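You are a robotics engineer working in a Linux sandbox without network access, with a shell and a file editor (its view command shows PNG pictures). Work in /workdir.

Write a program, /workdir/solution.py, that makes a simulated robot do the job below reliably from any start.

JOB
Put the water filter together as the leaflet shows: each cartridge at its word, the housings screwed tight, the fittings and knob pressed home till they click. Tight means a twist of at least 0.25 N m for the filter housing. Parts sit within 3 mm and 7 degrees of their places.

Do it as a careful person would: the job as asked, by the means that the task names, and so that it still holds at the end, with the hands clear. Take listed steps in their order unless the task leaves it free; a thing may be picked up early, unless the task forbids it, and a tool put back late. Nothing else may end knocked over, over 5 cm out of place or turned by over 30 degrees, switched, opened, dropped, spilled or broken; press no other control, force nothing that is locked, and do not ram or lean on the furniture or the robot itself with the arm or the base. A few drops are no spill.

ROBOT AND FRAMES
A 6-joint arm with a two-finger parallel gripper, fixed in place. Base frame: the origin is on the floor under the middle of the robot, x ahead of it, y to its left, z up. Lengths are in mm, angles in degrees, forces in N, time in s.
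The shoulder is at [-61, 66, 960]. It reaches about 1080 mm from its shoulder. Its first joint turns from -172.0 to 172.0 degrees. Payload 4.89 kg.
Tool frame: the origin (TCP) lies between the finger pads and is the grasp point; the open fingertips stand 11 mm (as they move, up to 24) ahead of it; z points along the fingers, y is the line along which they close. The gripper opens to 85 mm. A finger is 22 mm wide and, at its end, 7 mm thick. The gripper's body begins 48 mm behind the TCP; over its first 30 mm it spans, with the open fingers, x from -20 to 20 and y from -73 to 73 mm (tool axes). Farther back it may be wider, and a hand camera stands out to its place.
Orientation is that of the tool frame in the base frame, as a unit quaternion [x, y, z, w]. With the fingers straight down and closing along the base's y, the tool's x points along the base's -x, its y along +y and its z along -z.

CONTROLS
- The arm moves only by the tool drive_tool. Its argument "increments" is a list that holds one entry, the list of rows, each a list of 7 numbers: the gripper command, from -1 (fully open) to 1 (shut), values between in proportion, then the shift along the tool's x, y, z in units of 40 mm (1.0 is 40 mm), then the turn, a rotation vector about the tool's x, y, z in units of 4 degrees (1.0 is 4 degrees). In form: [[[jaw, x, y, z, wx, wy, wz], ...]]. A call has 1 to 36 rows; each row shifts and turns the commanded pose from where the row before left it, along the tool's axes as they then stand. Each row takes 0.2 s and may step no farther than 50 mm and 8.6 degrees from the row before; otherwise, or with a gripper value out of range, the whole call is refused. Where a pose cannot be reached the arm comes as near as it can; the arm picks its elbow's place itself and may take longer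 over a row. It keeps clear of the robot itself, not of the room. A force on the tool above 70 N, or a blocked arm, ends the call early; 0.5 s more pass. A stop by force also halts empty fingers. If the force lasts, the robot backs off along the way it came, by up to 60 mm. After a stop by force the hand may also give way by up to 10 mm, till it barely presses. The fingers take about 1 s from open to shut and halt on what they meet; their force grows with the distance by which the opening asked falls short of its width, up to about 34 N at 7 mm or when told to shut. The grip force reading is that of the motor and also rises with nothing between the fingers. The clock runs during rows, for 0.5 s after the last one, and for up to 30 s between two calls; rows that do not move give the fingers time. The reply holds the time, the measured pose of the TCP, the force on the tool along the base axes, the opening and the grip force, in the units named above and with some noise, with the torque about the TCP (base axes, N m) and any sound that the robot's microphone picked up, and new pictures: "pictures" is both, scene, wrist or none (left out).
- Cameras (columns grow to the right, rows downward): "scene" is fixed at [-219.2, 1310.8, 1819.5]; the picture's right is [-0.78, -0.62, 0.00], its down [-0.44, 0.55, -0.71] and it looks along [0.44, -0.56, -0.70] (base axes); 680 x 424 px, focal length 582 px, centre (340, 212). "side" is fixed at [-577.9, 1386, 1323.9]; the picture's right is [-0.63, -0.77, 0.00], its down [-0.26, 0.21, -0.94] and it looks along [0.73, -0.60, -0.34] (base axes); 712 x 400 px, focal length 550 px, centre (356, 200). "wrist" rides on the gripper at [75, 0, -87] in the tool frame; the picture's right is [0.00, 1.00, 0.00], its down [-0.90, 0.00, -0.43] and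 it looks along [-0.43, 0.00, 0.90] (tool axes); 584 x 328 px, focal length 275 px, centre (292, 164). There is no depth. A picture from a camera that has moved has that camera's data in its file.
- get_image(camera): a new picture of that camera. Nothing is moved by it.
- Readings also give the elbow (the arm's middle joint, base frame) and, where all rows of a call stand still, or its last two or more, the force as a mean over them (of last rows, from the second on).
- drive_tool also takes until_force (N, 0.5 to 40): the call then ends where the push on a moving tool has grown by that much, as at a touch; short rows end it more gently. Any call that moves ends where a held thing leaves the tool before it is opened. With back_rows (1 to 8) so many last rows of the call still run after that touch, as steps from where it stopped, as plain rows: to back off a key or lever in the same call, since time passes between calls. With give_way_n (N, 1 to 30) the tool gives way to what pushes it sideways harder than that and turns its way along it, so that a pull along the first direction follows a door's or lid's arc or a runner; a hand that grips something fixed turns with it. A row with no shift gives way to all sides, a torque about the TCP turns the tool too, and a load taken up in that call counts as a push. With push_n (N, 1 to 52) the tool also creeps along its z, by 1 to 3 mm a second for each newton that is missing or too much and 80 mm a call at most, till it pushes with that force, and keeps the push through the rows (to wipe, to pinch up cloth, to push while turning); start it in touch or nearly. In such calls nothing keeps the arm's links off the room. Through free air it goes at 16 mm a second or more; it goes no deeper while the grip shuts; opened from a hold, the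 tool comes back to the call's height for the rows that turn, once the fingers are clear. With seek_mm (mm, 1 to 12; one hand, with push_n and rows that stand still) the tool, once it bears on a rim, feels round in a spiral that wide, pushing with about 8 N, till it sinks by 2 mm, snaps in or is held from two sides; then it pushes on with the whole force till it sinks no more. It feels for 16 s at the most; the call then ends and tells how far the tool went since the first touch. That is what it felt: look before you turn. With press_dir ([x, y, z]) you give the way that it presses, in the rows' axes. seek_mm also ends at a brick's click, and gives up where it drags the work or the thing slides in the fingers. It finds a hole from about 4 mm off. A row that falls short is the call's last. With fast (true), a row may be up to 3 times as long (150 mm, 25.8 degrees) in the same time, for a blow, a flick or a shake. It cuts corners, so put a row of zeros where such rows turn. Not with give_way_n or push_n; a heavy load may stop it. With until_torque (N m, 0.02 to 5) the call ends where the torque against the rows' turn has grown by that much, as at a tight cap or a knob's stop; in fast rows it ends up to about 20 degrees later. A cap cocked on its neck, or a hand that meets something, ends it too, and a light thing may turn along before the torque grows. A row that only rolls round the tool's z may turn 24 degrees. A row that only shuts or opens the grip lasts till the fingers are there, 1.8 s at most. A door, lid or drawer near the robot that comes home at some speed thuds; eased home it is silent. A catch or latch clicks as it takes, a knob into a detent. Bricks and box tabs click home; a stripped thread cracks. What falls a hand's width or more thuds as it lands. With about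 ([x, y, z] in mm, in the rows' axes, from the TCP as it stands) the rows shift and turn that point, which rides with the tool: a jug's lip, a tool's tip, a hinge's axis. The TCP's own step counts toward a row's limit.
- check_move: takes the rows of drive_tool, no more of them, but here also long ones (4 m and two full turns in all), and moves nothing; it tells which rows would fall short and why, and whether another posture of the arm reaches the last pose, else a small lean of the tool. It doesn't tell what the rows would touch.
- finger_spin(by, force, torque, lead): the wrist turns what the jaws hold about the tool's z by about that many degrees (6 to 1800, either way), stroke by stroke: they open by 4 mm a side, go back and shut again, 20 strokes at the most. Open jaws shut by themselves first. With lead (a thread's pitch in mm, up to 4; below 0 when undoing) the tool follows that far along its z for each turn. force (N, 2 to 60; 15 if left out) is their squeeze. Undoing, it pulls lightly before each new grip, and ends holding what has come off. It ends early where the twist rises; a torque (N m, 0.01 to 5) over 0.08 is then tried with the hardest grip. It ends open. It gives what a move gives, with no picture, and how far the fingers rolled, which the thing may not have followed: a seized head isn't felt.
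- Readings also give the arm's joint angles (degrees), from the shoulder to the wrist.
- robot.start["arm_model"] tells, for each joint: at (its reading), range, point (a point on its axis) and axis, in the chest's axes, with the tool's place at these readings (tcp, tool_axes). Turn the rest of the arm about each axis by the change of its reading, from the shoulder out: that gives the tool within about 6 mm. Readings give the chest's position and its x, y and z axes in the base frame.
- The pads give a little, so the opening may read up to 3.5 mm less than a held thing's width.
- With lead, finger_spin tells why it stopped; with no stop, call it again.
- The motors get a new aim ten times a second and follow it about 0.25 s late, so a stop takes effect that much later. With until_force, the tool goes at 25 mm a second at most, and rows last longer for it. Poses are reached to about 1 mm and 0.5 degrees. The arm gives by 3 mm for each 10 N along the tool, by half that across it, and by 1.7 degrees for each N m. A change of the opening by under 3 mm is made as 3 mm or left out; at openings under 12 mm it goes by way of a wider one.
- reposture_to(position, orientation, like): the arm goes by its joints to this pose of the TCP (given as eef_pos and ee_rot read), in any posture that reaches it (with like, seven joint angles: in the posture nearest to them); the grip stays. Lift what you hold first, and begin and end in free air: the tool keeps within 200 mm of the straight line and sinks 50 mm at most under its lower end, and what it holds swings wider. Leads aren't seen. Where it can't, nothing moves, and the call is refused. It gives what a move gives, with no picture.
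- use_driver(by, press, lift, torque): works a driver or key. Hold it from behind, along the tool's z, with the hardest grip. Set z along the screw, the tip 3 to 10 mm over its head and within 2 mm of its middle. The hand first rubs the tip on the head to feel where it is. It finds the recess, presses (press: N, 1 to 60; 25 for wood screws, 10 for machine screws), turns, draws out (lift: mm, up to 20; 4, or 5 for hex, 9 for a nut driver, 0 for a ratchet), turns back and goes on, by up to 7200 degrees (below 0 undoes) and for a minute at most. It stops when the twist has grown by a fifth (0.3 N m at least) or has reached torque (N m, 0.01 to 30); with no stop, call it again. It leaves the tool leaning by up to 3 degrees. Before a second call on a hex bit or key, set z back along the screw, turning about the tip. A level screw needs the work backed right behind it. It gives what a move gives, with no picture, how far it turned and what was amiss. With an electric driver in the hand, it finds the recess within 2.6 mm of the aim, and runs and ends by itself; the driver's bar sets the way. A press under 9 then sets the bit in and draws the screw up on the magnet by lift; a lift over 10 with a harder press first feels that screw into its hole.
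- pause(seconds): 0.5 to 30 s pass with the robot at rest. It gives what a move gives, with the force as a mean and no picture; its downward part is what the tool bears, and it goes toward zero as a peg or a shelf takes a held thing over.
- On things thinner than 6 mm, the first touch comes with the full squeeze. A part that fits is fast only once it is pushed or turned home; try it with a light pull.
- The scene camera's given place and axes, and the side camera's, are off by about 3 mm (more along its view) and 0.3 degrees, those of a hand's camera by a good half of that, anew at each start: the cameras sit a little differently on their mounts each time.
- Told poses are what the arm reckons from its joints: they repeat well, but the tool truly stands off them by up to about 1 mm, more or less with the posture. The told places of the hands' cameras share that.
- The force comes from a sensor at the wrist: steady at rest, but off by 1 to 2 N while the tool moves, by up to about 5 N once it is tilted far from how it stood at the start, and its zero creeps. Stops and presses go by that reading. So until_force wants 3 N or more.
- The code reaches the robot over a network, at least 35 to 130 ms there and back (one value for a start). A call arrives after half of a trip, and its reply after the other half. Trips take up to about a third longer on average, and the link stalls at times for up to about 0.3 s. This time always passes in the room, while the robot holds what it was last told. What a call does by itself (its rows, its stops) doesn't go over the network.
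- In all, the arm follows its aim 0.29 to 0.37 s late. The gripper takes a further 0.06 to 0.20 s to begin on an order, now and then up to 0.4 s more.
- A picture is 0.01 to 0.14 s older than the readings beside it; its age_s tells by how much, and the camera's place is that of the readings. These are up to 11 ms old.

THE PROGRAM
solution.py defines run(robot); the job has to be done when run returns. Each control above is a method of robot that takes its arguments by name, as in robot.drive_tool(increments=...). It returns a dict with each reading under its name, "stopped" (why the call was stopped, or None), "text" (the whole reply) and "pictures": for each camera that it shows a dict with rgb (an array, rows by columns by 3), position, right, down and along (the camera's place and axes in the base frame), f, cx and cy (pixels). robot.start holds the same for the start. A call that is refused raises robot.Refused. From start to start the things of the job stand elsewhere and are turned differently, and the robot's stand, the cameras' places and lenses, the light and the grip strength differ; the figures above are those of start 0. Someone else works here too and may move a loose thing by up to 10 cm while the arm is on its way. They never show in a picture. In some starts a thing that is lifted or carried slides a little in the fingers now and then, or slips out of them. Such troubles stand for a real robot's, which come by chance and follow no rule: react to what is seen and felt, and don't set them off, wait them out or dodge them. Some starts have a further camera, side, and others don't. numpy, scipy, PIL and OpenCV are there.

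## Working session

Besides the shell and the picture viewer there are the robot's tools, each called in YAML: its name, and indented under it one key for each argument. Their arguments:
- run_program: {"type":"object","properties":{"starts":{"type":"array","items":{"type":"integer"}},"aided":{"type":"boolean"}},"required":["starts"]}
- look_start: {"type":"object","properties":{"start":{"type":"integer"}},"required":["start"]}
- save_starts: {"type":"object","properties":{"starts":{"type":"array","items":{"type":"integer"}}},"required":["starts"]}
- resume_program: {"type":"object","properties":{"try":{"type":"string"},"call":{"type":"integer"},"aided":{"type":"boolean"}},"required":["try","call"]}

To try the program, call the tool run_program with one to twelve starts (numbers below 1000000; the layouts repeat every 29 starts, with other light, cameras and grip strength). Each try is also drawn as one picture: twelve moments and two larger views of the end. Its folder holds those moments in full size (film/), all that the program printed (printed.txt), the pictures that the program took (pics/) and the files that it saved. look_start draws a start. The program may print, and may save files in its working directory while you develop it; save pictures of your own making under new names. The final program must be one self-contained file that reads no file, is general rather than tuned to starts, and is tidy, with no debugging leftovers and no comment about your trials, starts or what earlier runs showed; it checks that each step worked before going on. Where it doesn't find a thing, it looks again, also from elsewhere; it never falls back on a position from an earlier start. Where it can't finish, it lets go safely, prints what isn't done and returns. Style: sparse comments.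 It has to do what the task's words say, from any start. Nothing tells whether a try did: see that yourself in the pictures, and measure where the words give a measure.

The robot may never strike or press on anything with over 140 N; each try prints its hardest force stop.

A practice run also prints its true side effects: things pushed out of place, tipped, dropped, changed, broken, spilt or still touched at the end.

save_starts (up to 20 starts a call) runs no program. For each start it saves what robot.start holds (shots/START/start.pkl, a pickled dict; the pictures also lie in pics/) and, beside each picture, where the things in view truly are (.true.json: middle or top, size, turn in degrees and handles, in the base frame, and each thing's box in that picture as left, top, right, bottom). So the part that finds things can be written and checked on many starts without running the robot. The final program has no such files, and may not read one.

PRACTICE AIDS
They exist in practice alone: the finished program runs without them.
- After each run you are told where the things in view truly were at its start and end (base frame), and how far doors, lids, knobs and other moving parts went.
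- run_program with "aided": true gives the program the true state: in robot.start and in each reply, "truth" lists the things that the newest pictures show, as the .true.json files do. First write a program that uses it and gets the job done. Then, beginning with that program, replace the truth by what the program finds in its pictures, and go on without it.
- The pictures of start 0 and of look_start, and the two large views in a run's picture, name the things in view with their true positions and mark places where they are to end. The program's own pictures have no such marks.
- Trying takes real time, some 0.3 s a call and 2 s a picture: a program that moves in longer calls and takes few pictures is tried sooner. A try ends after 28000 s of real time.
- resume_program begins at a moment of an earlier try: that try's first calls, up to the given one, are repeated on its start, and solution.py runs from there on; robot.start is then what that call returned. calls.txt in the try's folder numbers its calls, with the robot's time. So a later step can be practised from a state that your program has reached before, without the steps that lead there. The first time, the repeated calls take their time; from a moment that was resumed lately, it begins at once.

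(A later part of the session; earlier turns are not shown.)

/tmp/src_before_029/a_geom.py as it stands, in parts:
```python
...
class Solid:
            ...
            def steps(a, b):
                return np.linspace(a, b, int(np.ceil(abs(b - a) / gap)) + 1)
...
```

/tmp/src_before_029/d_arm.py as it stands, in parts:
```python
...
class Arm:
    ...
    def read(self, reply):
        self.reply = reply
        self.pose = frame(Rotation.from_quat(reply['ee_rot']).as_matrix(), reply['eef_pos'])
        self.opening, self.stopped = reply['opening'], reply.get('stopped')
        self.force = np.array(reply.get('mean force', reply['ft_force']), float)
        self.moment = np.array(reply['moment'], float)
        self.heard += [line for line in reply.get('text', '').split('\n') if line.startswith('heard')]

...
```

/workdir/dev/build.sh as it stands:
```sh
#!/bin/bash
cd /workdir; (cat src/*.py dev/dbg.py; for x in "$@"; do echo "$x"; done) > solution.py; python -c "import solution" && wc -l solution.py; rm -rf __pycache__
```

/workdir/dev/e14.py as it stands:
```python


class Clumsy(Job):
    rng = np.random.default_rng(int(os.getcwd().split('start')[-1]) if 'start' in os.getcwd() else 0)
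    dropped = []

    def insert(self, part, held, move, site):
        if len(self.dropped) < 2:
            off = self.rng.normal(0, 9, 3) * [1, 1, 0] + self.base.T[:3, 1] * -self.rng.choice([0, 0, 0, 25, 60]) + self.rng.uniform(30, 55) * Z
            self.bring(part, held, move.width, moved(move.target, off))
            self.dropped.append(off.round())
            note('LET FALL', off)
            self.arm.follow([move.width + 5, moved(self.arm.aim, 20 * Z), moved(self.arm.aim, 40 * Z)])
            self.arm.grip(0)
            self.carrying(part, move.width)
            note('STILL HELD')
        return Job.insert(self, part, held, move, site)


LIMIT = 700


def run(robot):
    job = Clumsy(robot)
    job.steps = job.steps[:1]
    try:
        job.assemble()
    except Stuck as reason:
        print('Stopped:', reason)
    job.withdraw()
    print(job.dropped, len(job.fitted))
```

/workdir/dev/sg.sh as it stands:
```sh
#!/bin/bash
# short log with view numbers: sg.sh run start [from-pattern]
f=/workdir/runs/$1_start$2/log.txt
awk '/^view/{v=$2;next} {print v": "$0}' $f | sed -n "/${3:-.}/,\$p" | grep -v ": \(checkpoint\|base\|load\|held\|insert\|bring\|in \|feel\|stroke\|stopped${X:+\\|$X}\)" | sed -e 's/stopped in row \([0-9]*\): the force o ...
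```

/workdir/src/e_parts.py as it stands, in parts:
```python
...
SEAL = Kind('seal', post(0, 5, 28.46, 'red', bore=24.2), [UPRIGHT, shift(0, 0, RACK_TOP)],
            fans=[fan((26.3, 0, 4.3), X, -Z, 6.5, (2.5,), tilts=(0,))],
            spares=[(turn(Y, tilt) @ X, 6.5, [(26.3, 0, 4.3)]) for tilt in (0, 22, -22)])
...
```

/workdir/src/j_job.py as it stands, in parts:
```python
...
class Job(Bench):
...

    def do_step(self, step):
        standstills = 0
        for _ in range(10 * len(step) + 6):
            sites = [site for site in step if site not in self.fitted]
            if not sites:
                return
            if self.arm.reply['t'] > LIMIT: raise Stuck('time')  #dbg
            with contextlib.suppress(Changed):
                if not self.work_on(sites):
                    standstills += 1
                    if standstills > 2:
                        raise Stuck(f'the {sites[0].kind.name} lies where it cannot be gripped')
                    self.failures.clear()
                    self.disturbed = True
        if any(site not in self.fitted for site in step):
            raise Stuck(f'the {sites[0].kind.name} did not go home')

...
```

run_program:
  starts: [204,207,209,210,212,224,231,203]

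```text
start 204: the program ran to its end; ended at 411 s after 160 calls; force stops 0; side effects: none; picture: runs/029_start204/film.png
truly, at the start (base frame, mm): filter base middle [478.0, -464.0, 767.0], turned -178.0 degrees; housing seal middle [507.0, -328.0, 755.0], turned 177.0 degrees; silt cartridge middle [555.0, -626.0, 783.0], turned -133.0 degrees; housing seal middle [419.0, -324.0, 755.0], turned 177.0 degrees; carbon cartridge middle [663.0, -307.0, 783.0], turned 41.0 degrees; housing seal middle [332.0, -319.0, 755.0], turned 177.0 degrees; mineral cartridge middle [665.0, -480.0, 783.0], turned -180.0 degrees; link tube middle [76.0, -426.0, 763.0], turned 72.0 degrees; link tube middle [169.0, -293.0, 763.0], turned -159.0 degrees; filter housing middle [774.0, -331.0, 789.0], turned 175.0 degrees; filter housing middle [751.0, -436.0, 768.0], turned 177.0 degrees; filter housing middle [702.0, -604.0, 768.0], turned 0.0 degrees; inlet elbow middle [142.0, -359.0, 748.0], turned 82.0 degrees; drain stopper middle [360.0, -586.0, 748.0], turned 60.0 degrees; pressure gauge middle [131.0, -678.0, 758.0], turned -116.0 degrees; filter spout middle [59.0, -621.0, 749.0], turned 56.0 degrees
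truly, at the end (base frame, mm): filter base middle [478.0, -464.0, 767.0], turned -178.0 degrees; housing seal middle [565.0, -492.0, 771.0], turned 171.0 degrees; silt cartridge middle [555.0, -626.0, 783.0], turned -133.0 degrees; housing seal middle [479.0, -496.0, 771.0], turned -155.0 degrees; carbon cartridge middle [663.0, -307.0, 783.0], turned 41.0 degrees; housing seal middle [394.0, -499.0, 771.0], turned 172.0 degrees; mineral cartridge middle [665.0, -480.0, 783.0], turned -180.0 degrees; link tube middle [76.0, -426.0, 763.0], turned 72.0 degrees; link tube middle [169.0, -293.0, 763.0], turned -159.0 degrees; filter housing middle [774.0, -331.0, 789.0], turned 175.0 degrees; filter housing middle [751.0, -436.0, 768.0], turned 177.0 degrees; filter housing middle [702.0, -604.0, 768.0], turned 0.0 degrees; inlet elbow middle [142.0, -359.0, 748.0], turned 82.0 degrees; drain stopper middle [360.0, -586.0, 748.0], turned 60.0 degrees; pressure gauge middle [131.0, -678.0, 758.0], turned -116.0 degrees; filter spout middle [59.0, -621.0, 749.0], turned 56.0 degrees
[array([ 7., 26., 30.]), array([-8., -7., 54.])] 3

start 207: the program ran to its end; ended at 355 s after 137 calls; force stops 0; side effects: none; picture: runs/029_start207/film.png
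truly, at the start (base frame, mm): filter base middle [410.0, 394.0, 767.0], turned -92.0 degrees; housing seal middle [283.0, 498.0, 755.0], turned -90.0 degrees; silt cartridge middle [580.0, 617.0, 783.0], turned -114.0 degrees; housing seal middle [283.0, 410.0, 755.0], turned -90.0 degrees; carbon cartridge middle [293.0, 618.0, 783.0], turned -84.0 degrees; housing seal middle [283.0, 322.0, 755.0], turned -90.0 degrees; mineral cartridge middle [426.0, 600.0, 783.0], turned -54.0 degrees; link tube middle [590.0, 138.0, 763.0], turned 92.0 degrees; link tube middle [545.0, 391.0, 763.0], turned 173.0 degrees; filter housing middle [330.0, 704.0, 768.0], turned -91.0 degrees; filter housing middle [410.0, 723.0, 789.0], turned -103.0 degrees; filter housing middle [527.0, 742.0, 768.0], turned 68.0 degrees; inlet elbow middle [215.0, 328.0, 748.0], turned -2.0 degrees; drain stopper middle [357.0, 53.0, 748.0], turned 66.0 degrees; pressure gauge middle [572.0, 501.0, 758.0], turned 106.0 degrees; filter spout middle [550.0, 261.0, 749.0], turned 98.0 degrees
truly, at the end (base frame, mm): filter base middle [410.0, 394.0, 767.0], turned -92.0 degrees; housing seal middle [438.0, 306.0, 771.0], turned -165.0 degrees; silt cartridge middle [580.0, 617.0, 783.0], turned -114.0 degrees; housing seal middle [445.0, 479.0, 771.0], turned 23.0 degrees; carbon cartridge middle [293.0, 618.0, 783.0], turned -84.0 degrees; housing seal middle [441.0, 393.0, 771.0], turned -92.0 degrees; mineral cartridge middle [426.0, 600.0, 783.0], turned -54.0 degrees; link tube middle [590.0, 138.0, 763.0], turned 92.0 degrees; link tube middle [545.0, 391.0, 763.0], turned 173.0 degrees; filter housing middle [330.0, 704.0, 768.0], turned -91.0 degrees; filter housing middle [410.0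, 723.0, 789.0], turned -103.0 degrees; filter housing middle [527.0, 742.0, 768.0], turned 68.0 degrees; inlet elbow middle [215.0, 328.0, 748.0], turned -2.0 degrees; drain stopper middle [357.0, 53.0, 748.0], turned 66.0 degrees; pressure gauge middle [572.0, 501.0, 758.0], turned 106.0 degrees; filter spout middle [550.0, 261.0, 749.0], turned 98.0 degrees
[array([-56., -12.,  50.]), array([ 7., -7., 47.])] 3

start 209: the program crashed; ended at 31 s after 12 calls; force stops 0; side effects: none; picture: runs/029_start209/film.png
truly, at the start (base frame, mm): filter base middle [484.0, -525.0, 767.0], turned 180.0 degrees; housing seal middle [652.0, -394.0, 755.0], turned -178.0 degrees; silt cartridge middle [678.0, -639.0, 783.0], turned 117.0 degrees; housing seal middle [564.0, -397.0, 755.0], turned -178.0 degrees; carbon cartridge middle [680.0, -486.0, 783.0], turned -103.0 degrees; housing seal middle [476.0, -400.0, 755.0], turned -178.0 degrees; mineral cartridge middle [688.0, -565.0, 783.0], turned -2.0 degrees; link tube middle [69.0, -636.0, 763.0], turned 121.0 degrees; link tube middle [107.0, -400.0, 763.0], turned -53.0 degrees; filter housing middle [767.0, -387.0, 768.0], turned 86.0 degrees; filter housing middle [781.0, -516.0, 768.0], turned 40.0 degrees; filter housing middle [781.0, -632.0, 768.0], turned -25.0 degrees; inlet elbow middle [197.0, -385.0, 748.0], turned -55.0 degrees; drain stopper middle [92.0, -528.0, 748.0], turned -128.0 degrees; pressure gauge middle [298.0, -551.0, 758.0], turned -136.0 degrees; filter spout middle [181.0, -660.0, 749.0], turned -36.0 degrees
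truly, at the end (base frame, mm): filter base middle [484.0, -525.0, 767.0], turned 180.0 degrees; housing seal middle [652.0, -394.0, 755.0], turned -178.0 degrees; silt cartridge middle [678.0, -639.0, 783.0], turned 117.0 degrees; housing seal middle [564.0, -397.0, 755.0], turned -178.0 degrees; carbon cartridge middle [680.0, -486.0, 783.0], turned -103.0 degrees; housing seal middle [476.0, -400.0, 755.0], turned -178.0 degrees; mineral cartridge middle [688.0, -565.0, 783.0], turned -2.0 degrees; link tube middle [69.0, -636.0, 763.0], turned 121.0 degrees; link tube middle [107.0, -400.0, 763.0], turned -53.0 degrees; filter housing middle [767.0, -387.0, 768.0], turned 86.0 degrees; filter housing middle [781.0, -516.0, 768.0], turned 40.0 degrees; filter housing middle [781.0, -632.0, 768.0], turned -25.0 degrees; inlet elbow middle [197.0, -385.0, 748.0], turned -55.0 degrees; drain stopper middle [92.0, -528.0, 748.0], turned -128.0 degrees; pressure gauge middle [298.0, -551.0, 758.0], turned -136.0 degrees; filter spout middle [181.0, -660.0, 749.0], turned -36.0 degrees
Traceback (most recent call last):
  File "solution.py", line 2522, in run
    job.assemble()
    ~~~~~~~~~~~~^^
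  File "solution.py", line 2443, in assemble
    self.do_step(step)
    ~~~~~~~~~~~~^^^^^^
  File "solution.py", line 2427, in do_step
    if not self.work_on(sites):
           ~~~~~~~~~~~~^^^^^^^
  File "solution.py", line 2414, in work_on
    if action := self.choose(site):
                 ~~~~~~~~~~~^^^^^^
  File "solution.py", line 2014, in choose
    if part.kind.fans and (self.hinders(part, site) or self.shut_in(part)):
                                                       ~~~~~~~~~~~~^^^^^^
  File "solution.py", line 1983, in shut_in
    last = max(i for i, site in enumerate(sites) if site.kind is part.kind)
ValueError: max() iterable argument is empty

start 210: the program crashed; ended at 30 s after 12 calls; force stops 0; side effects: none; picture: runs/029_start210/film.png
truly, at the start (base frame, mm): filter base middle [413.0, 492.0, 767.0], turned -88.0 degrees; housing seal middle [265.0, 524.0, 755.0], turned -85.0 degrees; silt cartridge middle [558.0, 609.0, 783.0], turned -2.0 degrees; housing seal middle [272.0, 436.0, 755.0], turned -85.0 degrees; carbon cartridge middle [303.0, 685.0, 783.0], turned -105.0 degrees; housing seal middle [279.0, 349.0, 755.0], turned -85.0 degrees; mineral cartridge middle [432.0, 715.0, 783.0], turned -57.0 degrees; link tube middle [578.0, 290.0, 763.0], turned -147.0 degrees; link tube middle [473.0, 105.0, 763.0], turned 17.0 degrees; filter housing middle [319.0, 799.0, 768.0], turned -20.0 degrees; filter housing middle [432.0, 794.0, 789.0], turned -70.0 degrees; filter housing middle [549.0, 802.0, 789.0], turned -118.0 degrees; inlet elbow middle [279.0, 249.0, 748.0], turned 79.0 degrees; drain stopper middle [565.0, 534.0, 748.0], turned 58.0 degrees; pressure gauge middle [479.0, 298.0, 766.0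], turned -90.0 degrees; filter spout middle [540.0, 428.0, 749.0], turned 37.0 degrees
truly, at the end (base frame, mm): filter base middle [413.0, 492.0, 767.0], turned -88.0 degrees; housing seal middle [265.0, 524.0, 755.0], turned -85.0 degrees; silt cartridge middle [558.0, 609.0, 783.0], turned -2.0 degrees; housing seal middle [272.0, 436.0, 755.0], turned -85.0 degrees; carbon cartridge middle [303.0, 685.0, 783.0], turned -105.0 degrees; housing seal middle [279.0, 349.0, 755.0], turned -85.0 degrees; mineral cartridge middle [432.0, 715.0, 783.0], turned -57.0 degrees; link tube middle [578.0, 290.0, 763.0], turned -147.0 degrees; link tube middle [473.0, 105.0, 763.0], turned 17.0 degrees; filter housing middle [319.0, 799.0, 768.0], turned -20.0 degrees; filter housing middle [432.0, 794.0, 789.0], turned -70.0 degrees; filter housing middle [549.0, 802.0, 789.0], turned -118.0 degrees; inlet elbow middle [279.0, 249.0, 748.0], turned 79.0 degrees; drain stopper middle [565.0, 534.0, 748.0], turned 58.0 degrees; pressure gauge middle [479.0, 298.0, 766.0], turned -90.0 degrees; filter spout middle [540.0, 428.0, 749.0], turned 37.0 degrees
Traceback (most recent call last):
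  File "solution.py", line 2522, in run
    job.assemble()
    ~~~~~~~~~~~~^^
  File "solution.py", line 2443, in assemble
    self.do_step(step)
    ~~~~~~~~~~~~^^^^^^
  File "solution.py", line 2427, in do_step
    if not self.work_on(sites):
           ~~~~~~~~~~~~^^^^^^^
  File "solution.py", line 2414, in work_on
    if action := self.choose(site):
                 ~~~~~~~~~~~^^^^^^
  File "solution.py", line 2014, in choose
    if part.kind.fans and (self.hinders(part, site) or self.shut_in(part)):
                                                       ~~~~~~~~~~~~^^^^^^
  File "solution.py", line 1983, in shut_in
    last = max(i for i, site in enumerate(sites) if site.kind is part.kind)
ValueError: max() iterable argument is empty

start 212: the program crashed; ended at 65 s after 14 calls; force stops 0; side effects: none; picture: runs/029_start212/film.png
truly, at the start (base frame, mm): filter base middle [462.0, -497.0, 767.0], turned 179.0 degrees; housing seal middle [553.0, -365.0, 755.0], turned 167.0 degrees; silt cartridge middle [629.0, -616.0, 783.0], turned -118.0 degrees; housing seal middle [468.0, -344.0, 755.0], turned 167.0 degrees; carbon cartridge middle [653.0, -339.0, 783.0], turned -3.0 degrees; housing seal middle [382.0, -324.0, 755.0], turned 167.0 degrees; mineral cartridge middle [671.0, -483.0, 783.0], turned 175.0 degrees; link tube middle [91.0, -419.0, 763.0], turned 112.0 degrees; link tube middle [359.0, -638.0, 763.0], turned -6.0 degrees; filter housing middle [746.0, -360.0, 768.0], turned -46.0 degrees; filter housing middle [766.0, -484.0, 768.0], turned 23.0 degrees; filter housing middle [751.0, -614.0, 768.0], turned 125.0 degrees; inlet elbow middle [74.0, -487.0, 748.0], turned -5.0 degrees; drain stopper middle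 [178.0, -331.0, 748.0], turned -141.0 degrees; pressure gauge middle [147.0, -635.0, 758.0], turned -47.0 degrees; filter spout middle [142.0, -744.0, 749.0], turned 162.0 degrees
truly, at the end (base frame, mm): filter base middle [462.0, -497.0, 767.0], turned 179.0 degrees; housing seal middle [553.0, -365.0, 755.0], turned 167.0 degrees; silt cartridge middle [629.0, -616.0, 783.0], turned -118.0 degrees; housing seal middle [468.0, -344.0, 755.0], turned 167.0 degrees; carbon cartridge middle [653.0, -339.0, 783.0], turned -3.0 degrees; housing seal middle [382.0, -324.0, 755.0], turned 167.0 degrees; mineral cartridge middle [671.0, -483.0, 783.0], turned 175.0 degrees; link tube middle [91.0, -419.0, 763.0], turned 112.0 degrees; link tube middle [359.0, -638.0, 763.0], turned -6.0 degrees; filter housing middle [746.0, -360.0, 768.0], turned -46.0 degrees; filter housing middle [766.0, -484.0, 768.0], turned 23.0 degrees; filter housing middle [751.0, -614.0, 768.0], turned 125.0 degrees; inlet elbow middle [74.0, -487.0, 748.0], turned -5.0 degrees; drain stopper middle [178.0, -331.0, 748.0], turned -141.0 degrees; pressure gauge middle [147.0, -635.0, 758.0], turned -47.0 degrees; filter spout middle [142.0, -744.0, 749.0], turned 162.0 degrees
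Traceback (most recent call last):
  File "solution.py", line 2522, in run
    job.assemble()
    ~~~~~~~~~~~~^^
  File "solution.py", line 2443, in assemble
    self.do_step(step)
    ~~~~~~~~~~~~^^^^^^
  File "solution.py", line 2427, in do_step
    if not self.work_on(sites):
           ~~~~~~~~~~~~^^^^^^^
  File "solution.py", line 2414, in work_on
    if action := self.choose(site):
                 ~~~~~~~~~~~^^^^^^
  File "solution.py", line 2014, in choose
    if part.kind.fans and (self.hinders(part, site) or self.shut_in(part)):
                                                       ~~~~~~~~~~~~^^^^^^
  File "solution.py", line 1983, in shut_in
    last = max(i for i, site in enumerate(sites) if site.kind is part.kind)
ValueError: max() iterable argument is empty

start 224: the program crashed; ended at 64 s after 16 calls; force stops 0; side effects: none; picture: runs/029_start224/film.png
truly, at the start (base frame, mm): filter base middle [560.0, -527.0, 767.0], turned -180.0 degrees; housing seal middle [648.0, -383.0, 755.0], turned -180.0 degrees; silt cartridge middle [766.0, -656.0, 783.0], turned -87.0 degrees; housing seal middle [560.0, -383.0, 755.0], turned -180.0 degrees; carbon cartridge middle [749.0, -475.0, 783.0], turned 15.0 degrees; housing seal middle [472.0, -383.0, 755.0], turned -180.0 degrees; mineral cartridge middle [757.0, -555.0, 783.0], turned 166.0 degrees; link tube middle [337.0, -651.0, 763.0], turned 32.0 degrees; link tube middle [226.0, -508.0, 763.0], turned 80.0 degrees; filter housing middle [844.0, -409.0, 768.0], turned -165.0 degrees; filter housing middle [840.0, -563.0, 768.0], turned -172.0 degrees; filter housing middle [870.0, -688.0, 768.0], turned 73.0 degrees; inlet elbow middle [302.0, -338.0, 748.0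], turned -10.0 degrees; drain stopper middle [233.0, -553.0, 748.0], turned -91.0 degrees; pressure gauge middle [452.0, -651.0, 758.0], turned 137.0 degrees; filter spout middle [383.0, -324.0, 744.0], turned 86.0 degrees
truly, at the end (base frame, mm): filter base middle [560.0, -527.0, 767.0], turned -180.0 degrees; housing seal middle [648.0, -383.0, 755.0], turned -180.0 degrees; silt cartridge middle [766.0, -656.0, 783.0], turned -87.0 degrees; housing seal middle [560.0, -383.0, 755.0], turned -180.0 degrees; carbon cartridge middle [749.0, -475.0, 783.0], turned 15.0 degrees; housing seal middle [472.0, -383.0, 755.0], turned -180.0 degrees; mineral cartridge middle [757.0, -555.0, 783.0], turned 166.0 degrees; link tube middle [337.0, -651.0, 763.0], turned 32.0 degrees; link tube middle [226.0, -508.0, 763.0], turned 80.0 degrees; filter housing middle [844.0, -409.0, 768.0], turned -165.0 degrees; filter housing middle [840.0, -563.0, 768.0], turned -172.0 degrees; filter housing middle [870.0, -688.0, 768.0], turned 73.0 degrees; inlet elbow middle [302.0, -338.0, 748.0], turned -10.0 degrees; drain stopper middle [233.0, -553.0, 748.0], turned -91.0 degrees; pressure gauge middle [452.0, -651.0, 758.0], turned 137.0 degrees; filter spout middle [383.0, -324.0, 744.0], turned 86.0 degrees
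Traceback (most recent call last):
  File "solution.py", line 2522, in run
    job.assemble()
    ~~~~~~~~~~~~^^
  File "solution.py", line 2443, in assemble
    self.do_step(step)
    ~~~~~~~~~~~~^^^^^^
  File "solution.py", line 2427, in do_step
    if not self.work_on(sites):
           ~~~~~~~~~~~~^^^^^^^
  File "solution.py", line 2414, in work_on
    if action := self.choose(site):
                 ~~~~~~~~~~~^^^^^^
  File "solution.py", line 2014, in choose
    if part.kind.fans and (self.hinders(part, site) or self.shut_in(part)):
                                                       ~~~~~~~~~~~~^^^^^^
  File "solution.py", line 1983, in shut_in
    last = max(i for i, site in enumerate(sites) if site.kind is part.kind)
ValueError: max() iterable argument is empty

start 231: the program crashed; ended at 57 s after 14 calls; force stops 0; side effects: none; picture: runs/029_start231/film.png
truly, at the start (base frame, mm): filter base middle [502.0, -516.0, 767.0], turned -177.0 degrees; housing seal middle [638.0, -385.0, 755.0], turned -179.0 degrees; silt cartridge middle [690.0, -653.0, 783.0], turned 148.0 degrees; housing seal middle [550.0, -387.0, 755.0], turned -179.0 degrees; carbon cartridge middle [718.0, -375.0, 783.0], turned 163.0 degrees; housing seal middle [462.0, -389.0, 755.0], turned -179.0 degrees; mineral cartridge middle [703.0, -499.0, 783.0], turned 175.0 degrees; link tube middle [303.0, -674.0, 763.0], turned 127.0 degrees; link tube middle [144.0, -484.0, 763.0], turned 11.0 degrees; filter housing middle [818.0, -397.0, 789.0], turned 170.0 degrees; filter housing middle [802.0, -494.0, 768.0], turned -155.0 degrees; filter housing middle [817.0, -638.0, 768.0], turned -104.0 degrees; inlet elbow middle [345.0, -362.0, 748.0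], turned -57.0 degrees; drain stopper middle [568.0, -666.0, 748.0], turned -15.0 degrees; pressure gauge middle [263.0, -334.0, 758.0], turned -175.0 degrees; filter spout middle [147.0, -377.0, 749.0], turned -25.0 degrees
truly, at the end (base frame, mm): filter base middle [502.0, -516.0, 767.0], turned -177.0 degrees; housing seal middle [638.0, -385.0, 755.0], turned -179.0 degrees; silt cartridge middle [690.0, -653.0, 783.0], turned 148.0 degrees; housing seal middle [550.0, -387.0, 755.0], turned -179.0 degrees; carbon cartridge middle [718.0, -375.0, 783.0], turned 163.0 degrees; housing seal middle [462.0, -389.0, 755.0], turned -179.0 degrees; mineral cartridge middle [703.0, -499.0, 783.0], turned 175.0 degrees; link tube middle [303.0, -674.0, 763.0], turned 127.0 degrees; link tube middle [144.0, -484.0, 763.0], turned 11.0 degrees; filter housing middle [818.0, -397.0, 789.0], turned 170.0 degrees; filter housing middle [802.0, -494.0, 768.0], turned -155.0 degrees; filter housing middle [817.0, -638.0, 768.0], turned -104.0 degrees; inlet elbow middle [345.0, -362.0, 748.0], turned -57.0 degrees; drain stopper middle [568.0, -666.0, 748.0], turned -15.0 degrees; pressure gauge middle [263.0, -334.0, 758.0], turned -175.0 degrees; filter spout middle [147.0, -377.0, 749.0], turned -25.0 degrees
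Traceback (most recent call last):
  File "solution.py", line 2522, in run
    job.assemble()
    ~~~~~~~~~~~~^^
  File "solution.py", line 2443, in assemble
    self.do_step(step)
    ~~~~~~~~~~~~^^^^^^
  File "solution.py", line 2427, in do_step
    if not self.work_on(sites):
           ~~~~~~~~~~~~^^^^^^^
  File "solution.py", line 2414, in work_on
    if action := self.choose(site):
                 ~~~~~~~~~~~^^^^^^
  File "solution.py", line 2014, in choose
    if part.kind.fans and (self.hinders(part, site) or self.shut_in(part)):
                                                       ~~~~~~~~~~~~^^^^^^
  File "solution.py", line 1983, in shut_in
    last = max(i for i, site in enumerate(sites) if site.kind is part.kind)
ValueError: max() iterable argument is empty

start 203: the program crashed; ended at 33 s after 12 calls; force stops 0; side effects: none; picture: runs/029_start203/film.png
truly, at the start (base frame, mm): filter base middle [416.0, 557.0, 767.0], turned -91.0 degrees; housing seal middle [283.0, 648.0, 755.0], turned -90.0 degrees; silt cartridge middle [500.0, 748.0, 783.0], turned -12.0 degrees; housing seal middle [283.0, 560.0, 755.0], turned -90.0 degrees; carbon cartridge middle [259.0, 729.0, 783.0], turned 12.0 degrees; housing seal middle [283.0, 472.0, 755.0], turned -90.0 degrees; mineral cartridge middle [425.0, 746.0, 783.0], turned -101.0 degrees; link tube middle [550.0, 570.0, 763.0], turned 8.0 degrees; link tube middle [546.0, 442.0, 763.0], turned -20.0 degrees; filter housing middle [280.0, 848.0, 768.0], turned 126.0 degrees; filter housing middle [406.0, 868.0, 768.0], turned -74.0 degrees; filter housing middle [537.0, 866.0, 768.0], turned 50.0 degrees; inlet elbow middle [560.0, 162.0, 748.0], turned 125.0 degrees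; drain stopper middle [555.0, 509.0, 748.0], turned 143.0 degrees; pressure gauge middle [545.0, 646.0, 758.0], turned 11.0 degrees; filter spout middle [331.0, 311.0, 749.0], turned -128.0 degrees
truly, at the end (base frame, mm): filter base middle [416.0, 557.0, 767.0], turned -91.0 degrees; housing seal middle [283.0, 648.0, 755.0], turned -90.0 degrees; silt cartridge middle [500.0, 748.0, 783.0], turned -12.0 degrees; housing seal middle [283.0, 560.0, 755.0], turned -90.0 degrees; carbon cartridge middle [259.0, 729.0, 783.0], turned 12.0 degrees; housing seal middle [283.0, 472.0, 755.0], turned -90.0 degrees; mineral cartridge middle [425.0, 746.0, 783.0], turned -101.0 degrees; link tube middle [550.0, 570.0, 763.0], turned 8.0 degrees; link tube middle [546.0, 442.0, 763.0], turned -20.0 degrees; filter housing middle [280.0, 848.0, 768.0], turned 126.0 degrees; filter housing middle [406.0, 868.0, 768.0], turned -74.0 degrees; filter housing middle [537.0, 866.0, 768.0], turned 50.0 degrees; inlet elbow middle [560.0, 162.0, 748.0], turned 125.0 degrees; drain stopper middle [555.0, 509.0, 748.0], turned 143.0 degrees; pressure gauge middle [545.0, 646.0, 758.0], turned 11.0 degrees; filter spout middle [331.0, 311.0, 749.0], turned -128.0 degrees
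Traceback (most recent call last):
  File "solution.py", line 2522, in run
    job.assemble()
    ~~~~~~~~~~~~^^
  File "solution.py", line 2443, in assemble
    self.do_step(step)
    ~~~~~~~~~~~~^^^^^^
  File "solution.py", line 2427, in do_step
    if not self.work_on(sites):
           ~~~~~~~~~~~~^^^^^^^
  File "solution.py", line 2414, in work_on
    if action := self.choose(site):
                 ~~~~~~~~~~~^^^^^^
  File "solution.py", line 2014, in choose
    if part.kind.fans and (self.hinders(part, site) or self.shut_in(part)):
                                                       ~~~~~~~~~~~~^^^^^^
  File "solution.py", line 1983, in shut_in
    last = max(i for i, site in enumerate(sites) if site.kind is part.kind)
ValueError: max() iterable argument is empty
```

```bash
cd /workdir/dev; for s in 204 207; do X=confirm ./sg.sh 029 $s "LET FALL" | head -42; echo; done
python - <<'E'
s=open('e14.py').read()
s=s.replace("    job.steps = job.steps[:1]\n","").replace("""    def insert(""","""    def do_step(self, step):
        if step[0].kind is SEAL: Job.do_step(self, step)

    def insert(""",1)
open('e14.py','w').write(s)
E
cd ..; dev/build.sh "$(cat dev/e14.py)"
```

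```text
16: LET FALL [7.33 26.47 30]
16: dropped None 0.0 []
16: seek seal [548.8 -465.1 863]
20: admit seal 0.92 False ([-89, 8, 42. ]) t 29 y -106.0)
20: REVIEW
30: shares []
30: CARRY seal ([-89, 8, 41]) t 29 y -105.9) to ([44, 144, -0]) t 0 y -90.0) aside cost 9.4 gape 18.5 tilts [30. 0]
32: pick seal short 0.5 None opening 6.3 6.5 F [0.65 -0.22 -1.4 ]
35: CARRY seal ([43, 144, -0]) t 0 y -89.9) to ([-86, 32, 28]) t 0 y -75.0) seated cost 11.6 gape 24.5 tilts [0. 0]
37: pick seal short 0.2 None opening 6.3 6.5 F [-0.01 -1.4 -0]
39: LET FALL [-7.55 -7.4 54]
39: dropped None 0.0 []
39: seek seal [534. -506.3 888]
43: admit seal 0.83 False ([-72, 39, 38]) t 24 y 34.5)
43: REVIEW
53: shares []
53: CARRY seal ([-71, 40. , 38]) t 24 y 34.5) to ([44, 144, -0]) t 0 y 75.0) aside cost 15.4 gape 18.5 tilts [2. 26]
55: pick seal short 1.1 None opening 5.2 6.5 F [0.55 -0.45 0]
56: dropped stopped in row 6: the held thing left the tool; the commanded pose is now the measured one 0.0 []
56: seek seal [539.4 -541.7 854]
60: admit seal 0.91 False ([-82, 28, 40]) t 27 y -48.1)
60: REVIEW
70: shares []
70: CARRY seal ([-82, 28, 40]) t 27 y -48.2) to ([44, 144, -0]) t 0 y -120.0) aside cost 21.1 gape 18.5 tilts [13. 37]
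72: pick seal short 1.3 None opening 4.5 6.5 F [-0.69 -1.14 0]
75: CARRY seal ([44, 144, -0]) t 0 y -119.9) to ([-86, 32, 28]) t 0 y -60.0) seated cost 11.6 gape 24.5 tilts [0. 0]
77: pick seal short 0.5 None opening 6.3 6.5 F [-0.22 -0.46 -0]
80: seated seal 0.73 1 [0.1 -1. 0. 0. ]
80: DONE seal 285.0
80: CARRY seal ([52, -142, 12]) t 0 y -0.0) to ([-0, 32, 28]) t 0 y 30.0) seated cost 11.6 gape 24.5 tilts [0. 0]
82: pick seal short 0.7 None opening 6.3 6.5 F [-0.06 -1.1 -0]
85: seated seal 0.71 1 [0.2 -0.9 0.1 0. ]
85: DONE seal 304.9
85: CARRY seal ([140, -150, 12]) t 0 y 0.0) to ([86, 32, 28]) t 0 y 15.0) seated cost 11.6 gape 24.5 tilts [0. 0]
87: pick seal short 0.5 None opening 6.3 6.5 F [-0.35 -0.63 -0]
88: dropped stopped in row 7: the held thing left the tool; the commanded pose is now the measured one 0.0 []
88: seek seal [316.8 -356.2 859]
92: admit seal 0.84 True ([146, -152, 12]) t 0 y 0.0)
92: REVIEW
102: shares []
102: CARRY seal ([146, -152, 12]) t 0 y -0.0) to ([86, 32, 28]) t 0 y -0.0) seated cost 11.6 gape 24.5 tilts [0. 0]
104: pick seal short 0.6 None opening 6.3 6.5 F [0.27 -0.62 -0]

18: LET FALL [-55.55 -11.6 50]
18: dropped None 0.0 []
18: seek seal [401.4 443.9 884]
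22: admit seal 0.88 False ([-66, -20, 34]) t 13 y 81.0)
22: REVIEW
32: shares [(spou, 0.46)]
34: admit spout 0.49 True ([170, 196, 12]) t 94 y -147.4)
34: CARRY seal ([-66, -20, 34]) t 13 y 81.0) to ([194, 234, -0]) t 0 y 90.0) aside cost 5.9 gape 24.5 tilts [13. 0]
36: pick seal short 0.4 None opening 5.9 6.5 F [0.49 0.45 0]
37: dropped stopped in row 12: the held thing left the tool; the commanded pose is now the measured one 0.0 []
37: seek seal [595.9 223.9 855]
41: admit seal 0.77 False ([68, 113, 6]) t 12 y -0.3)
41: REVIEW
51: shares []
51: CARRY seal ([68, 113, 6. ]) t 12 y -0.3) to ([194, 234, -0]) t 0 y -75.0) aside cost 5.8 gape 24.5 tilts [12. 0]
53: pick seal short 0.5 None opening 6.8 6.5 F [0.41 0. 0]
56: CARRY seal ([-10, -127, 12]) t 0 y 0.0) to ([-86, 32, 28]) t 0 y -15.0) seated cost 11.6 gape 24.5 tilts [0. 0]
58: pick seal short 1.6 None opening 6.8 6.5 F [-0.27 -0.19 -0]
60: LET FALL [6.64 -7.1 46]
60: dropped None 0.0 []
60: seek seal [457. 445.9 878]
64: admit seal 0.85 False ([-72, 39, 39]) t 25 y 34.5)
64: REVIEW
74: shares [(spou, 0.48)]
76: admit spout 0.5 True ([170, 196, 12]) t 94 y -147.2)
76: CARRY seal ([-72, 39, 39]) t 25 y 34.5) to ([44, 174, -0]) t 0 y 120.0) aside cost 15.3 gape 18.5 tilts [2. 26]
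78: pick seal short 0.3 None opening 4.7 6.5 F [0.2 1.71 1]
81: CARRY seal ([47, 171, 11]) t 0 y 120.2) to ([-86, 32, 28]) t 0 y 135.0) seated cost 11.6 gape 24.5 tilts [0. 0]
82: CARRY seal ([45, 176, 11]) t 0 y 120.2) to ([-86, 32, 28]) t 0 y 135.0) seated cost 11.6 gape 24.5 tilts [0. 0]
84: pick seal short 0.8 None opening 0.0 6.5 F [-0.24 0.02 -0]
84: seek seal [587.45 337.28 754.3 ]
88: admit seal 0.83 True ([42, 181, -0]) t 0 y -0.0)
88: CARRY seal ([42, 181, -0]) t 0 y -0.0) to ([-86, 32, 28]) t 0 y 45.0) seated cost 11.6 gape 24.5 tilts [0. 0]
90: pick seal short 0.1 None opening 6.5 6.5 F [0.36 -0.33 0.2 ]
93: seated seal 0.69 1 [0.1 2.3 0.1 0. ]
93: DONE seal 318.4
93: CARRY seal ([77, -124, 12]) t 0 y -0.1) to ([0, 32, 28]) t 0 y -0.0) seated cost 11.6 gape 24.5 tilts [0. 0]
95: pick seal short 1.3 None opening 6.8 6.5 F [0.11 0. 0]
98: seated seal 0.66 1 [0. -0.4 0. 0. ]
98: DONE seal 335.1
98: CARRY seal ([195, 233, -0]) t 0 y -74.8) to ([86, 32, 28]) t 0 y -90.0) seated cost 11.6 gape 24.5 tilts [0. 0]
100: pick seal short 0.9 None opening 6.8 6.5 F [0.4 0.23 0]

2528 solution.py
```

```bash
cd /workdir; cat src/a_geom.py; python -m pyflakes --version; python -m pycodestyle --version; awk 'length>120 && !/#dbg/ {print FILENAME": "FNR": "length}' src/*.py
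```

```text
import contextlib
import functools
import itertools

import cv2
import numpy as np
from scipy import linalg, ndimage
from scipy.spatial import ConvexHull
from scipy.spatial.transform import Rotation

X, Y, Z = np.eye(3)


# ---------------------------------------------------------------- geometry

def unit(v):
    v = np.asarray(v, float)
    return v / np.maximum(np.linalg.norm(v, axis=-1, keepdims=True), 1e-9)


def turn(axis, degrees):
    return Rotation.from_rotvec(np.multiply.outer(np.radians(degrees), axis)).as_matrix()


def frame(rot=np.eye(3), pos=(0, 0, 0)):
    shape = np.broadcast_shapes(np.shape(rot)[:-2], np.shape(pos)[:-1])
    T = np.zeros(shape + (4, 4))
    T[..., :3, :3], T[..., :3, 3], T[..., 3, 3] = rot, pos, 1
    return T


def shift(*pos):
    return frame(pos=np.ravel(pos))


def spin(degrees):
    return frame(turn(Z, degrees))


def moved(T, way):
    return frame(T[..., :3, :3], T[..., :3, 3] + way)


def inv(T):
    return np.linalg.inv(T)


def apply(T, points):
    points = np.asarray(points, float)
    if points.ndim == 1:
        return T[..., :3, :3] @ points + T[..., :3, 3]
    return points @ np.swapaxes(T[..., :3, :3], -1, -2) + T[..., None, :3, 3]


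def angle(a, b):
    return np.degrees(np.arccos(np.clip(np.sum(unit(a) * unit(b), -1), -1, 1)))


def apart(A, B):
    """The angle between the orientations of two poses."""
    return np.degrees(np.arccos(np.clip((np.sum(A[..., :3, :3] * B[..., :3, :3], (-1, -2)) - 1) / 2, -1, 1)))


def heading(v):
    return np.degrees(np.arctan2(v[..., 1], v[..., 0]))


def wrap(degrees):
    return (degrees + 180) % 360 - 180


def nudge(T, step, pivot):
    """T shifted by step[:3] and turned by step[3:] (radians) about pivot."""
    R = Rotation.from_rotvec(step[3:]).as_matrix()
    return frame(R, pivot + step[:3] - R @ pivot) @ T


def swing(a, b):
    """The smallest rotation that takes direction a to direction b."""
    return turn(unit(np.cross(a, b)), angle(a, b))


def across(axis):
    u = unit(np.cross(axis, X if abs(axis[0]) < .8 else Y))
    return u, np.cross(axis, u)


# ---------------------------------------------------------------- solid models

TONES = ['none', 'hand', 'red', 'green', 'blue', 'orange', 'wood', 'white', 'black',
         'grey', 'metal', 'glass', 'paper', 'hole']
TONE = {name: i for i, name in enumerate(TONES)}


def rod(a, b, r, tone, bore=0, ends=True):
    return [('rod', np.array(a, float), np.array(b, float), r, bore, TONE[tone], ends)]


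def post(z0, z1, r, tone, bore=0, at=(0, 0)):
    return rod((*at, z0), (*at, z1), r, tone, bore)


def pipe(path, r, tone):
    path = np.array(path, float)
    return [p for a, b in zip(path, path[1:])
            for p in rod(a - .1 * r * unit(b - a), b + .1 * r * unit(b - a), r, tone, ends=False)]


def bend(x, z, r, start, stop, n=4):
    a = np.radians(np.linspace(start, stop, n + 1))
    return [(x + r * np.cos(t), 0, z + r * np.sin(t)) for t in a]


def box(low, high, tone, T=np.eye(4), edges=True):
    low, high = np.array(low, float), np.array(high, float)
    return [('box', T @ shift((low + high) / 2), np.abs(high - low) / 2, TONE[tone], edges)]


class Solid:
    """A union of rods and boxes, with its possible outline and points on its surface."""

    def __init__(self, pieces, pitch=2.5):
        self.pieces, self.pitch = pieces, pitch
        rods = [p[1:] for p in pieces if p[0] == 'rod']
        boxes = [p[1:] for p in pieces if p[0] == 'box']
        self.a, self.b = (np.array([r[i] for r in rods]).reshape(-1, 3) for i in (0, 1))
        self.r, self.bore = (np.array([r[i] for r in rods], float) for i in (2, 3))
        self.length = np.linalg.norm(self.b - self.a, axis=1)
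        self.axis = unit(self.b - self.a)
        self.to_box = inv(np.array([b[0] for b in boxes]).reshape(-1, 4, 4))
        self.half = np.array([b[1] for b in boxes]).reshape(-1, 3)
        self.round = not boxes and not self.a[:, :2].any() and not self.b[:, :2].any()
        self.tone = np.array([r[4] for r in rods] + [b[2] for b in boxes] + [0])
        lines = []
        for k, (a, b, r, bore, _, ends) in enumerate(rods):
            u, v = across(self.axis[k])
            n = int(self.length[k] / pitch) + 1
            for side, t in itertools.product((-r, r), (np.arange(n) + .5) / n):
                lines.append((*(a + t * (b - a)), *self.axis[k], side, k))
            for end, radius in itertools.product((a, b) if ends else (), (r, bore) if bore else (r,)):
                for t in np.linspace(0, 2 * np.pi, int(2 * np.pi * radius / pitch) + 4, endpoint=False):
                    lines.append((*(end + radius * (u * np.cos(t) + v * np.sin(t))),
                                  *(v * np.cos(t) - u * np.sin(t)), 0, k))
        for k, (T, half, _, edges) in enumerate(boxes):
            for i, s, t in itertools.product(range(3) if edges else (), (-1, 1), (-1, 1)):
                n = int(half[i] / pitch / 1.5) + 1
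                for w in (np.arange(n) + .5) / n * 2 - 1:
                    lines.append((*apply(T, np.roll([w, s, t], i) * half), *T[:3, i], 0, len(rods) + k))
        lines = np.array(lines).reshape(-1, 8)
        self.spots, self.runs, self.limb = lines[:, :3], lines[:, 3:6], lines[:, 6]
        self.owner = lines[:, 7].astype(int)
        self.skins = {}

    def outline(self, eye):
        """Points that may lie on an outline as seen from eye."""
        ray = self.spots - eye
        ray -= self.runs * np.sum(ray * self.runs, 1, keepdims=True)
        sine = np.clip(np.abs(self.limb) / np.maximum(np.linalg.norm(ray, axis=1), 1e-6), 0, 1)
        ray = unit(ray)
        return (self.spots + np.cross(self.runs, ray) * (self.limb * np.sqrt(1 - sine ** 2))[:, None]
                - ray * (np.abs(self.limb) * sine)[:, None])

    def cast(self, eye, rays):
        """For each unit ray from eye: how far it goes and which piece it hits (-1 for none)."""
        hits = []
        with np.errstate(all='ignore'):
            if len(self.r):
                o = eye - self.a
                oz, dz = np.sum(o * self.axis, 1), rays @ self.axis.T + 1e-9
                qa, qb, qc = np.maximum(1 - dz ** 2, 1e-9), rays @ o.T - oz * dz, np.sum(o * o, 1) - oz ** 2
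                outer = np.sqrt(qb ** 2 - qa * (qc - self.r ** 2))
                inner = np.sqrt(qb ** 2 - qa * (qc - self.bore ** 2))
                s0, s1 = -oz / dz, (self.length - oz) / dz
                near = np.maximum((-qb - outer) / qa, np.minimum(s0, s1))
                far = np.minimum((-qb + outer) / qa, np.maximum(s0, s1))
                hollow = ((-qb - inner) / qa < near) & (near < (-qb + inner) / qa)
                near = np.where(hollow, (-qb + inner) / qa, near)
                hits.append(np.where((near < far) & (near > 0), near, np.inf))
            if len(self.half):
                o = apply(self.to_box, eye)
                d = np.einsum('kij,nj->nki', self.to_box[:, :3, :3], rays) + 1e-12
                s0, s1 = (-self.half - o) / d, (self.half - o) / d
                near, far = np.minimum(s0, s1).max(2), np.maximum(s0, s1).min(2)
                hits.append(np.where((near < far) & (near > 0), near, np.inf))
        hits = np.hstack(hits)
        depth = hits.min(1)
        return depth, np.where(np.isfinite(depth), hits.argmin(1), -1)

    def distance(self, points):
        """Signed distance of points from the solid."""
        out = []
        if len(self.r):
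            d = points[..., None, :] - self.a
            along = np.sum(d * self.axis, -1)
            radius = np.sqrt(np.maximum(np.sum(d * d, -1) - along ** 2, 0))
            side = np.maximum(radius - self.r, np.where(self.bore > 0, self.bore - radius, -1e3))
            out.append(np.stack([side, np.abs(along - self.length / 2) - self.length / 2, side * 0 - 1e3], -1))
        if len(self.half):
            local = np.einsum('kij,...j->...ki', self.to_box[:, :3, :3], points) + self.to_box[:, :3, 3]
            out.append(np.abs(local) - self.half)
        q = np.concatenate(out, -2)
        return (np.linalg.norm(np.maximum(q, 0), axis=-1) + np.minimum(q.max(-1), 0)).min(-1)

    def skin(self, gap):
        """Points on the surface, about gap apart."""
        if gap not in self.skins:
            def steps(a, b):
                return np.linspace(a, b, int(np.ceil(abs(b - a) / gap)) + 1)
            points = []
            for a, axis, length, r, bore in zip(self.a, self.axis, self.length, self.r, self.bore):
                u, v = across(axis)
                rings = [(z, r) for z in steps(0, length)]
                rings += [(z, s) for z in (0, length) for s in steps(bore, r)[:-1]]
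                for z, s in rings:
                    t = np.linspace(0, 2 * np.pi, 4 * int(np.pi * s / gap / 2 + 1), endpoint=False)[:, None]
                    points.append(a + z * axis + s * (u * np.cos(t) + v * np.sin(t)))
            for T, half in zip(inv(self.to_box), self.half):
                for i in range(3):
                    sides = [(-h, h) if i == j else steps(-h, h) for j, h in enumerate(half)]
                    points.append(apply(T, np.stack(np.meshgrid(*sides), -1).reshape(-1, 3)))
            self.skins[gap] = np.unique(np.vstack(points).round(2), axis=0)
        return self.skins[gap]
src/e_parts.py: 34: 121
src/e_parts.py: 113: 121
src/f_find.py: 26: 121
src/f_find.py: 301: 122
src/g_space.py: 123: 131
src/g_space.py: 164: 124
src/h_plan.py: 120: 124
src/h_plan.py: 122: 129
src/h_plan.py: 123: 123
src/h_plan.py: 165: 121
src/h_plan.py: 166: 124
src/h_plan.py: 186: 125
src/i_bench.py: 267: 131
python3.13: No module named pyflakes
python3.13: No module named pycodestyle
```

```bash
cd /workdir; cat > dev/final.sh <<'E'
#!/bin/bash
cd /workdir; cat src/*.py | grep -v '#dbg$' > solution.py; python - <<'P'
import ast,re,collections
s=open('solution.py').read();t=ast.parse(s)
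names=collections.Counter(re.findall(r'[A-Za-z_]\w*',s))
for n in ast.walk(t):
    if isinstance(n,(ast.FunctionDef,ast.ClassDef)) and names[n.name]<2: print('unused def',n.name)
    if isinstance(n,ast.Name) and isinstance(n.ctx,ast.Store) and names[n.id]<2: print('unused name',n.id,n.lineno)
    if isinstance(n,ast.Attribute) and isinstance(n.ctx,ast.Store) and len(re.findall(r'\.'+n.attr+r'\b',s))<2: print('unused attr',n.attr,n.lineno)
    if isinstance(n,ast.FunctionDef):
        loads={m.id for m in ast.walk(n) if isinstance(m,ast.Name) and isinstance(m.ctx,ast.Load)}
        for m in ast.walk(n):
            if isinstance(m,ast.Name) and isinstance(m.ctx,ast.Store) and m.id not in loads and m.id!='_': print('unused local',m.id,m.lineno)
        for a in n.args.args:
            if a.arg not in loads and a.arg!='self': print('unused arg',n.name,a.arg)
for i,l in enumerate(s.split('\n')):
    if len(l)>120 or l!=l.rstrip(): print('long',i+1,l)
import builtins
g={};exec(compile(s,'s','exec'),g)
bound={m.id for m in ast.walk(t) if isinstance(m,ast.Name) and isinstance(m.ctx,ast.Store)}|{a.arg for a in ast.walk(t) if isinstance(a,ast.arg)}|{n.name for n in ast.walk(t) if isinstance(n,(ast.FunctionDef,ast.ExceptHandler))}
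print('undefined',{m.id for m in ast.walk(t) if isinstance(m,ast.Name)}-set(g)-set(dir(builtins))-bound)
P
wc -l solution.py; rm -rf __pycache__
E
chmod +x dev/final.sh; dev/final.sh
```

```text
unused def swing
unused local count 935
unused def __len__
unused local aside 2363
unused attr pieces 123
unused attr pitch 123
long 757         return Grips([(S @ G, *rest) for S in spin(np.arange(0, 360, 15 if self.marked else 360)) for G, *rest in grips],
long 836 STOPPER = Kind('stopper', post(0, 11.5, 5, 'white') + post(11.5, 26.5, 7.6, 'red'), [lying(7.8), upturned(26.5)], 0, 1.5,
long 840              + post(34.55, 34.65, 14.9, 'white'), 
long 893             b[:6] += prior[2] @ np.r_[prior[1] - pivot, Rotation.from_matrix(prior[0][:3, :3] @ T[:3, :3].T).as_rotvec()]
long 1168         guesses = sorted((guess for rest in rests for guess in self.guesses(kind, rest, 40)), key=lambda guess: -guess[0])
long 1318             stages = [start, *(frame(orientation(np.array([slew, 0, 0, Posture(T).angles[3]])), place) for T in (start, end)), end]
long 1359     turned = np.linalg.norm((Posture(B).angles - Posture(A).angles) @ [[1, 0, 0], [0, 1, 0], [0, 0, 1], [1, 0, 0]], axis=-1)
long 1516         rests = [rest for rest in self.kind.rests[:3] if rest[2, 2] > -.9 and apply(rest, self.kind.points)[:, 2].min() < 2]
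long 1518             poses = [self.space.bench @ shift(x, y, 0) @ spin(degrees) @ shift(-apply(rest, self.kind.middle) * [1, 1, 0]) @ rest
long 1519                      for rest in rests for degrees in range(0, 360 if abs(rest[2, 2]) < .9 or self.kind.repeat else 1, 45)]
long 1561         grips = [grip for _, grip in options[:30] + options[30::len(options) // 120 + 1] if takes(kind.solid, *grip[:2])]
long 1562         moves = (Planner(self.space, self.part, self.extent, Grips(grips, turns), drop).aside() for drop in (0, 7) if grips)
long 1582                 later = min(Holds(self.space, kind.grips, end, PICK).costs.min(), 40) + np.linalg.norm(end[:3, 3] - HUB) / 20
long 1858         T = fit(BASE.solid, self.base.T if T is None else T, views, (10, 8, 6, 4, 3, 2, 1.5), screens(self.things(), self.base, 0),
undefined set()
2422 solution.py
```

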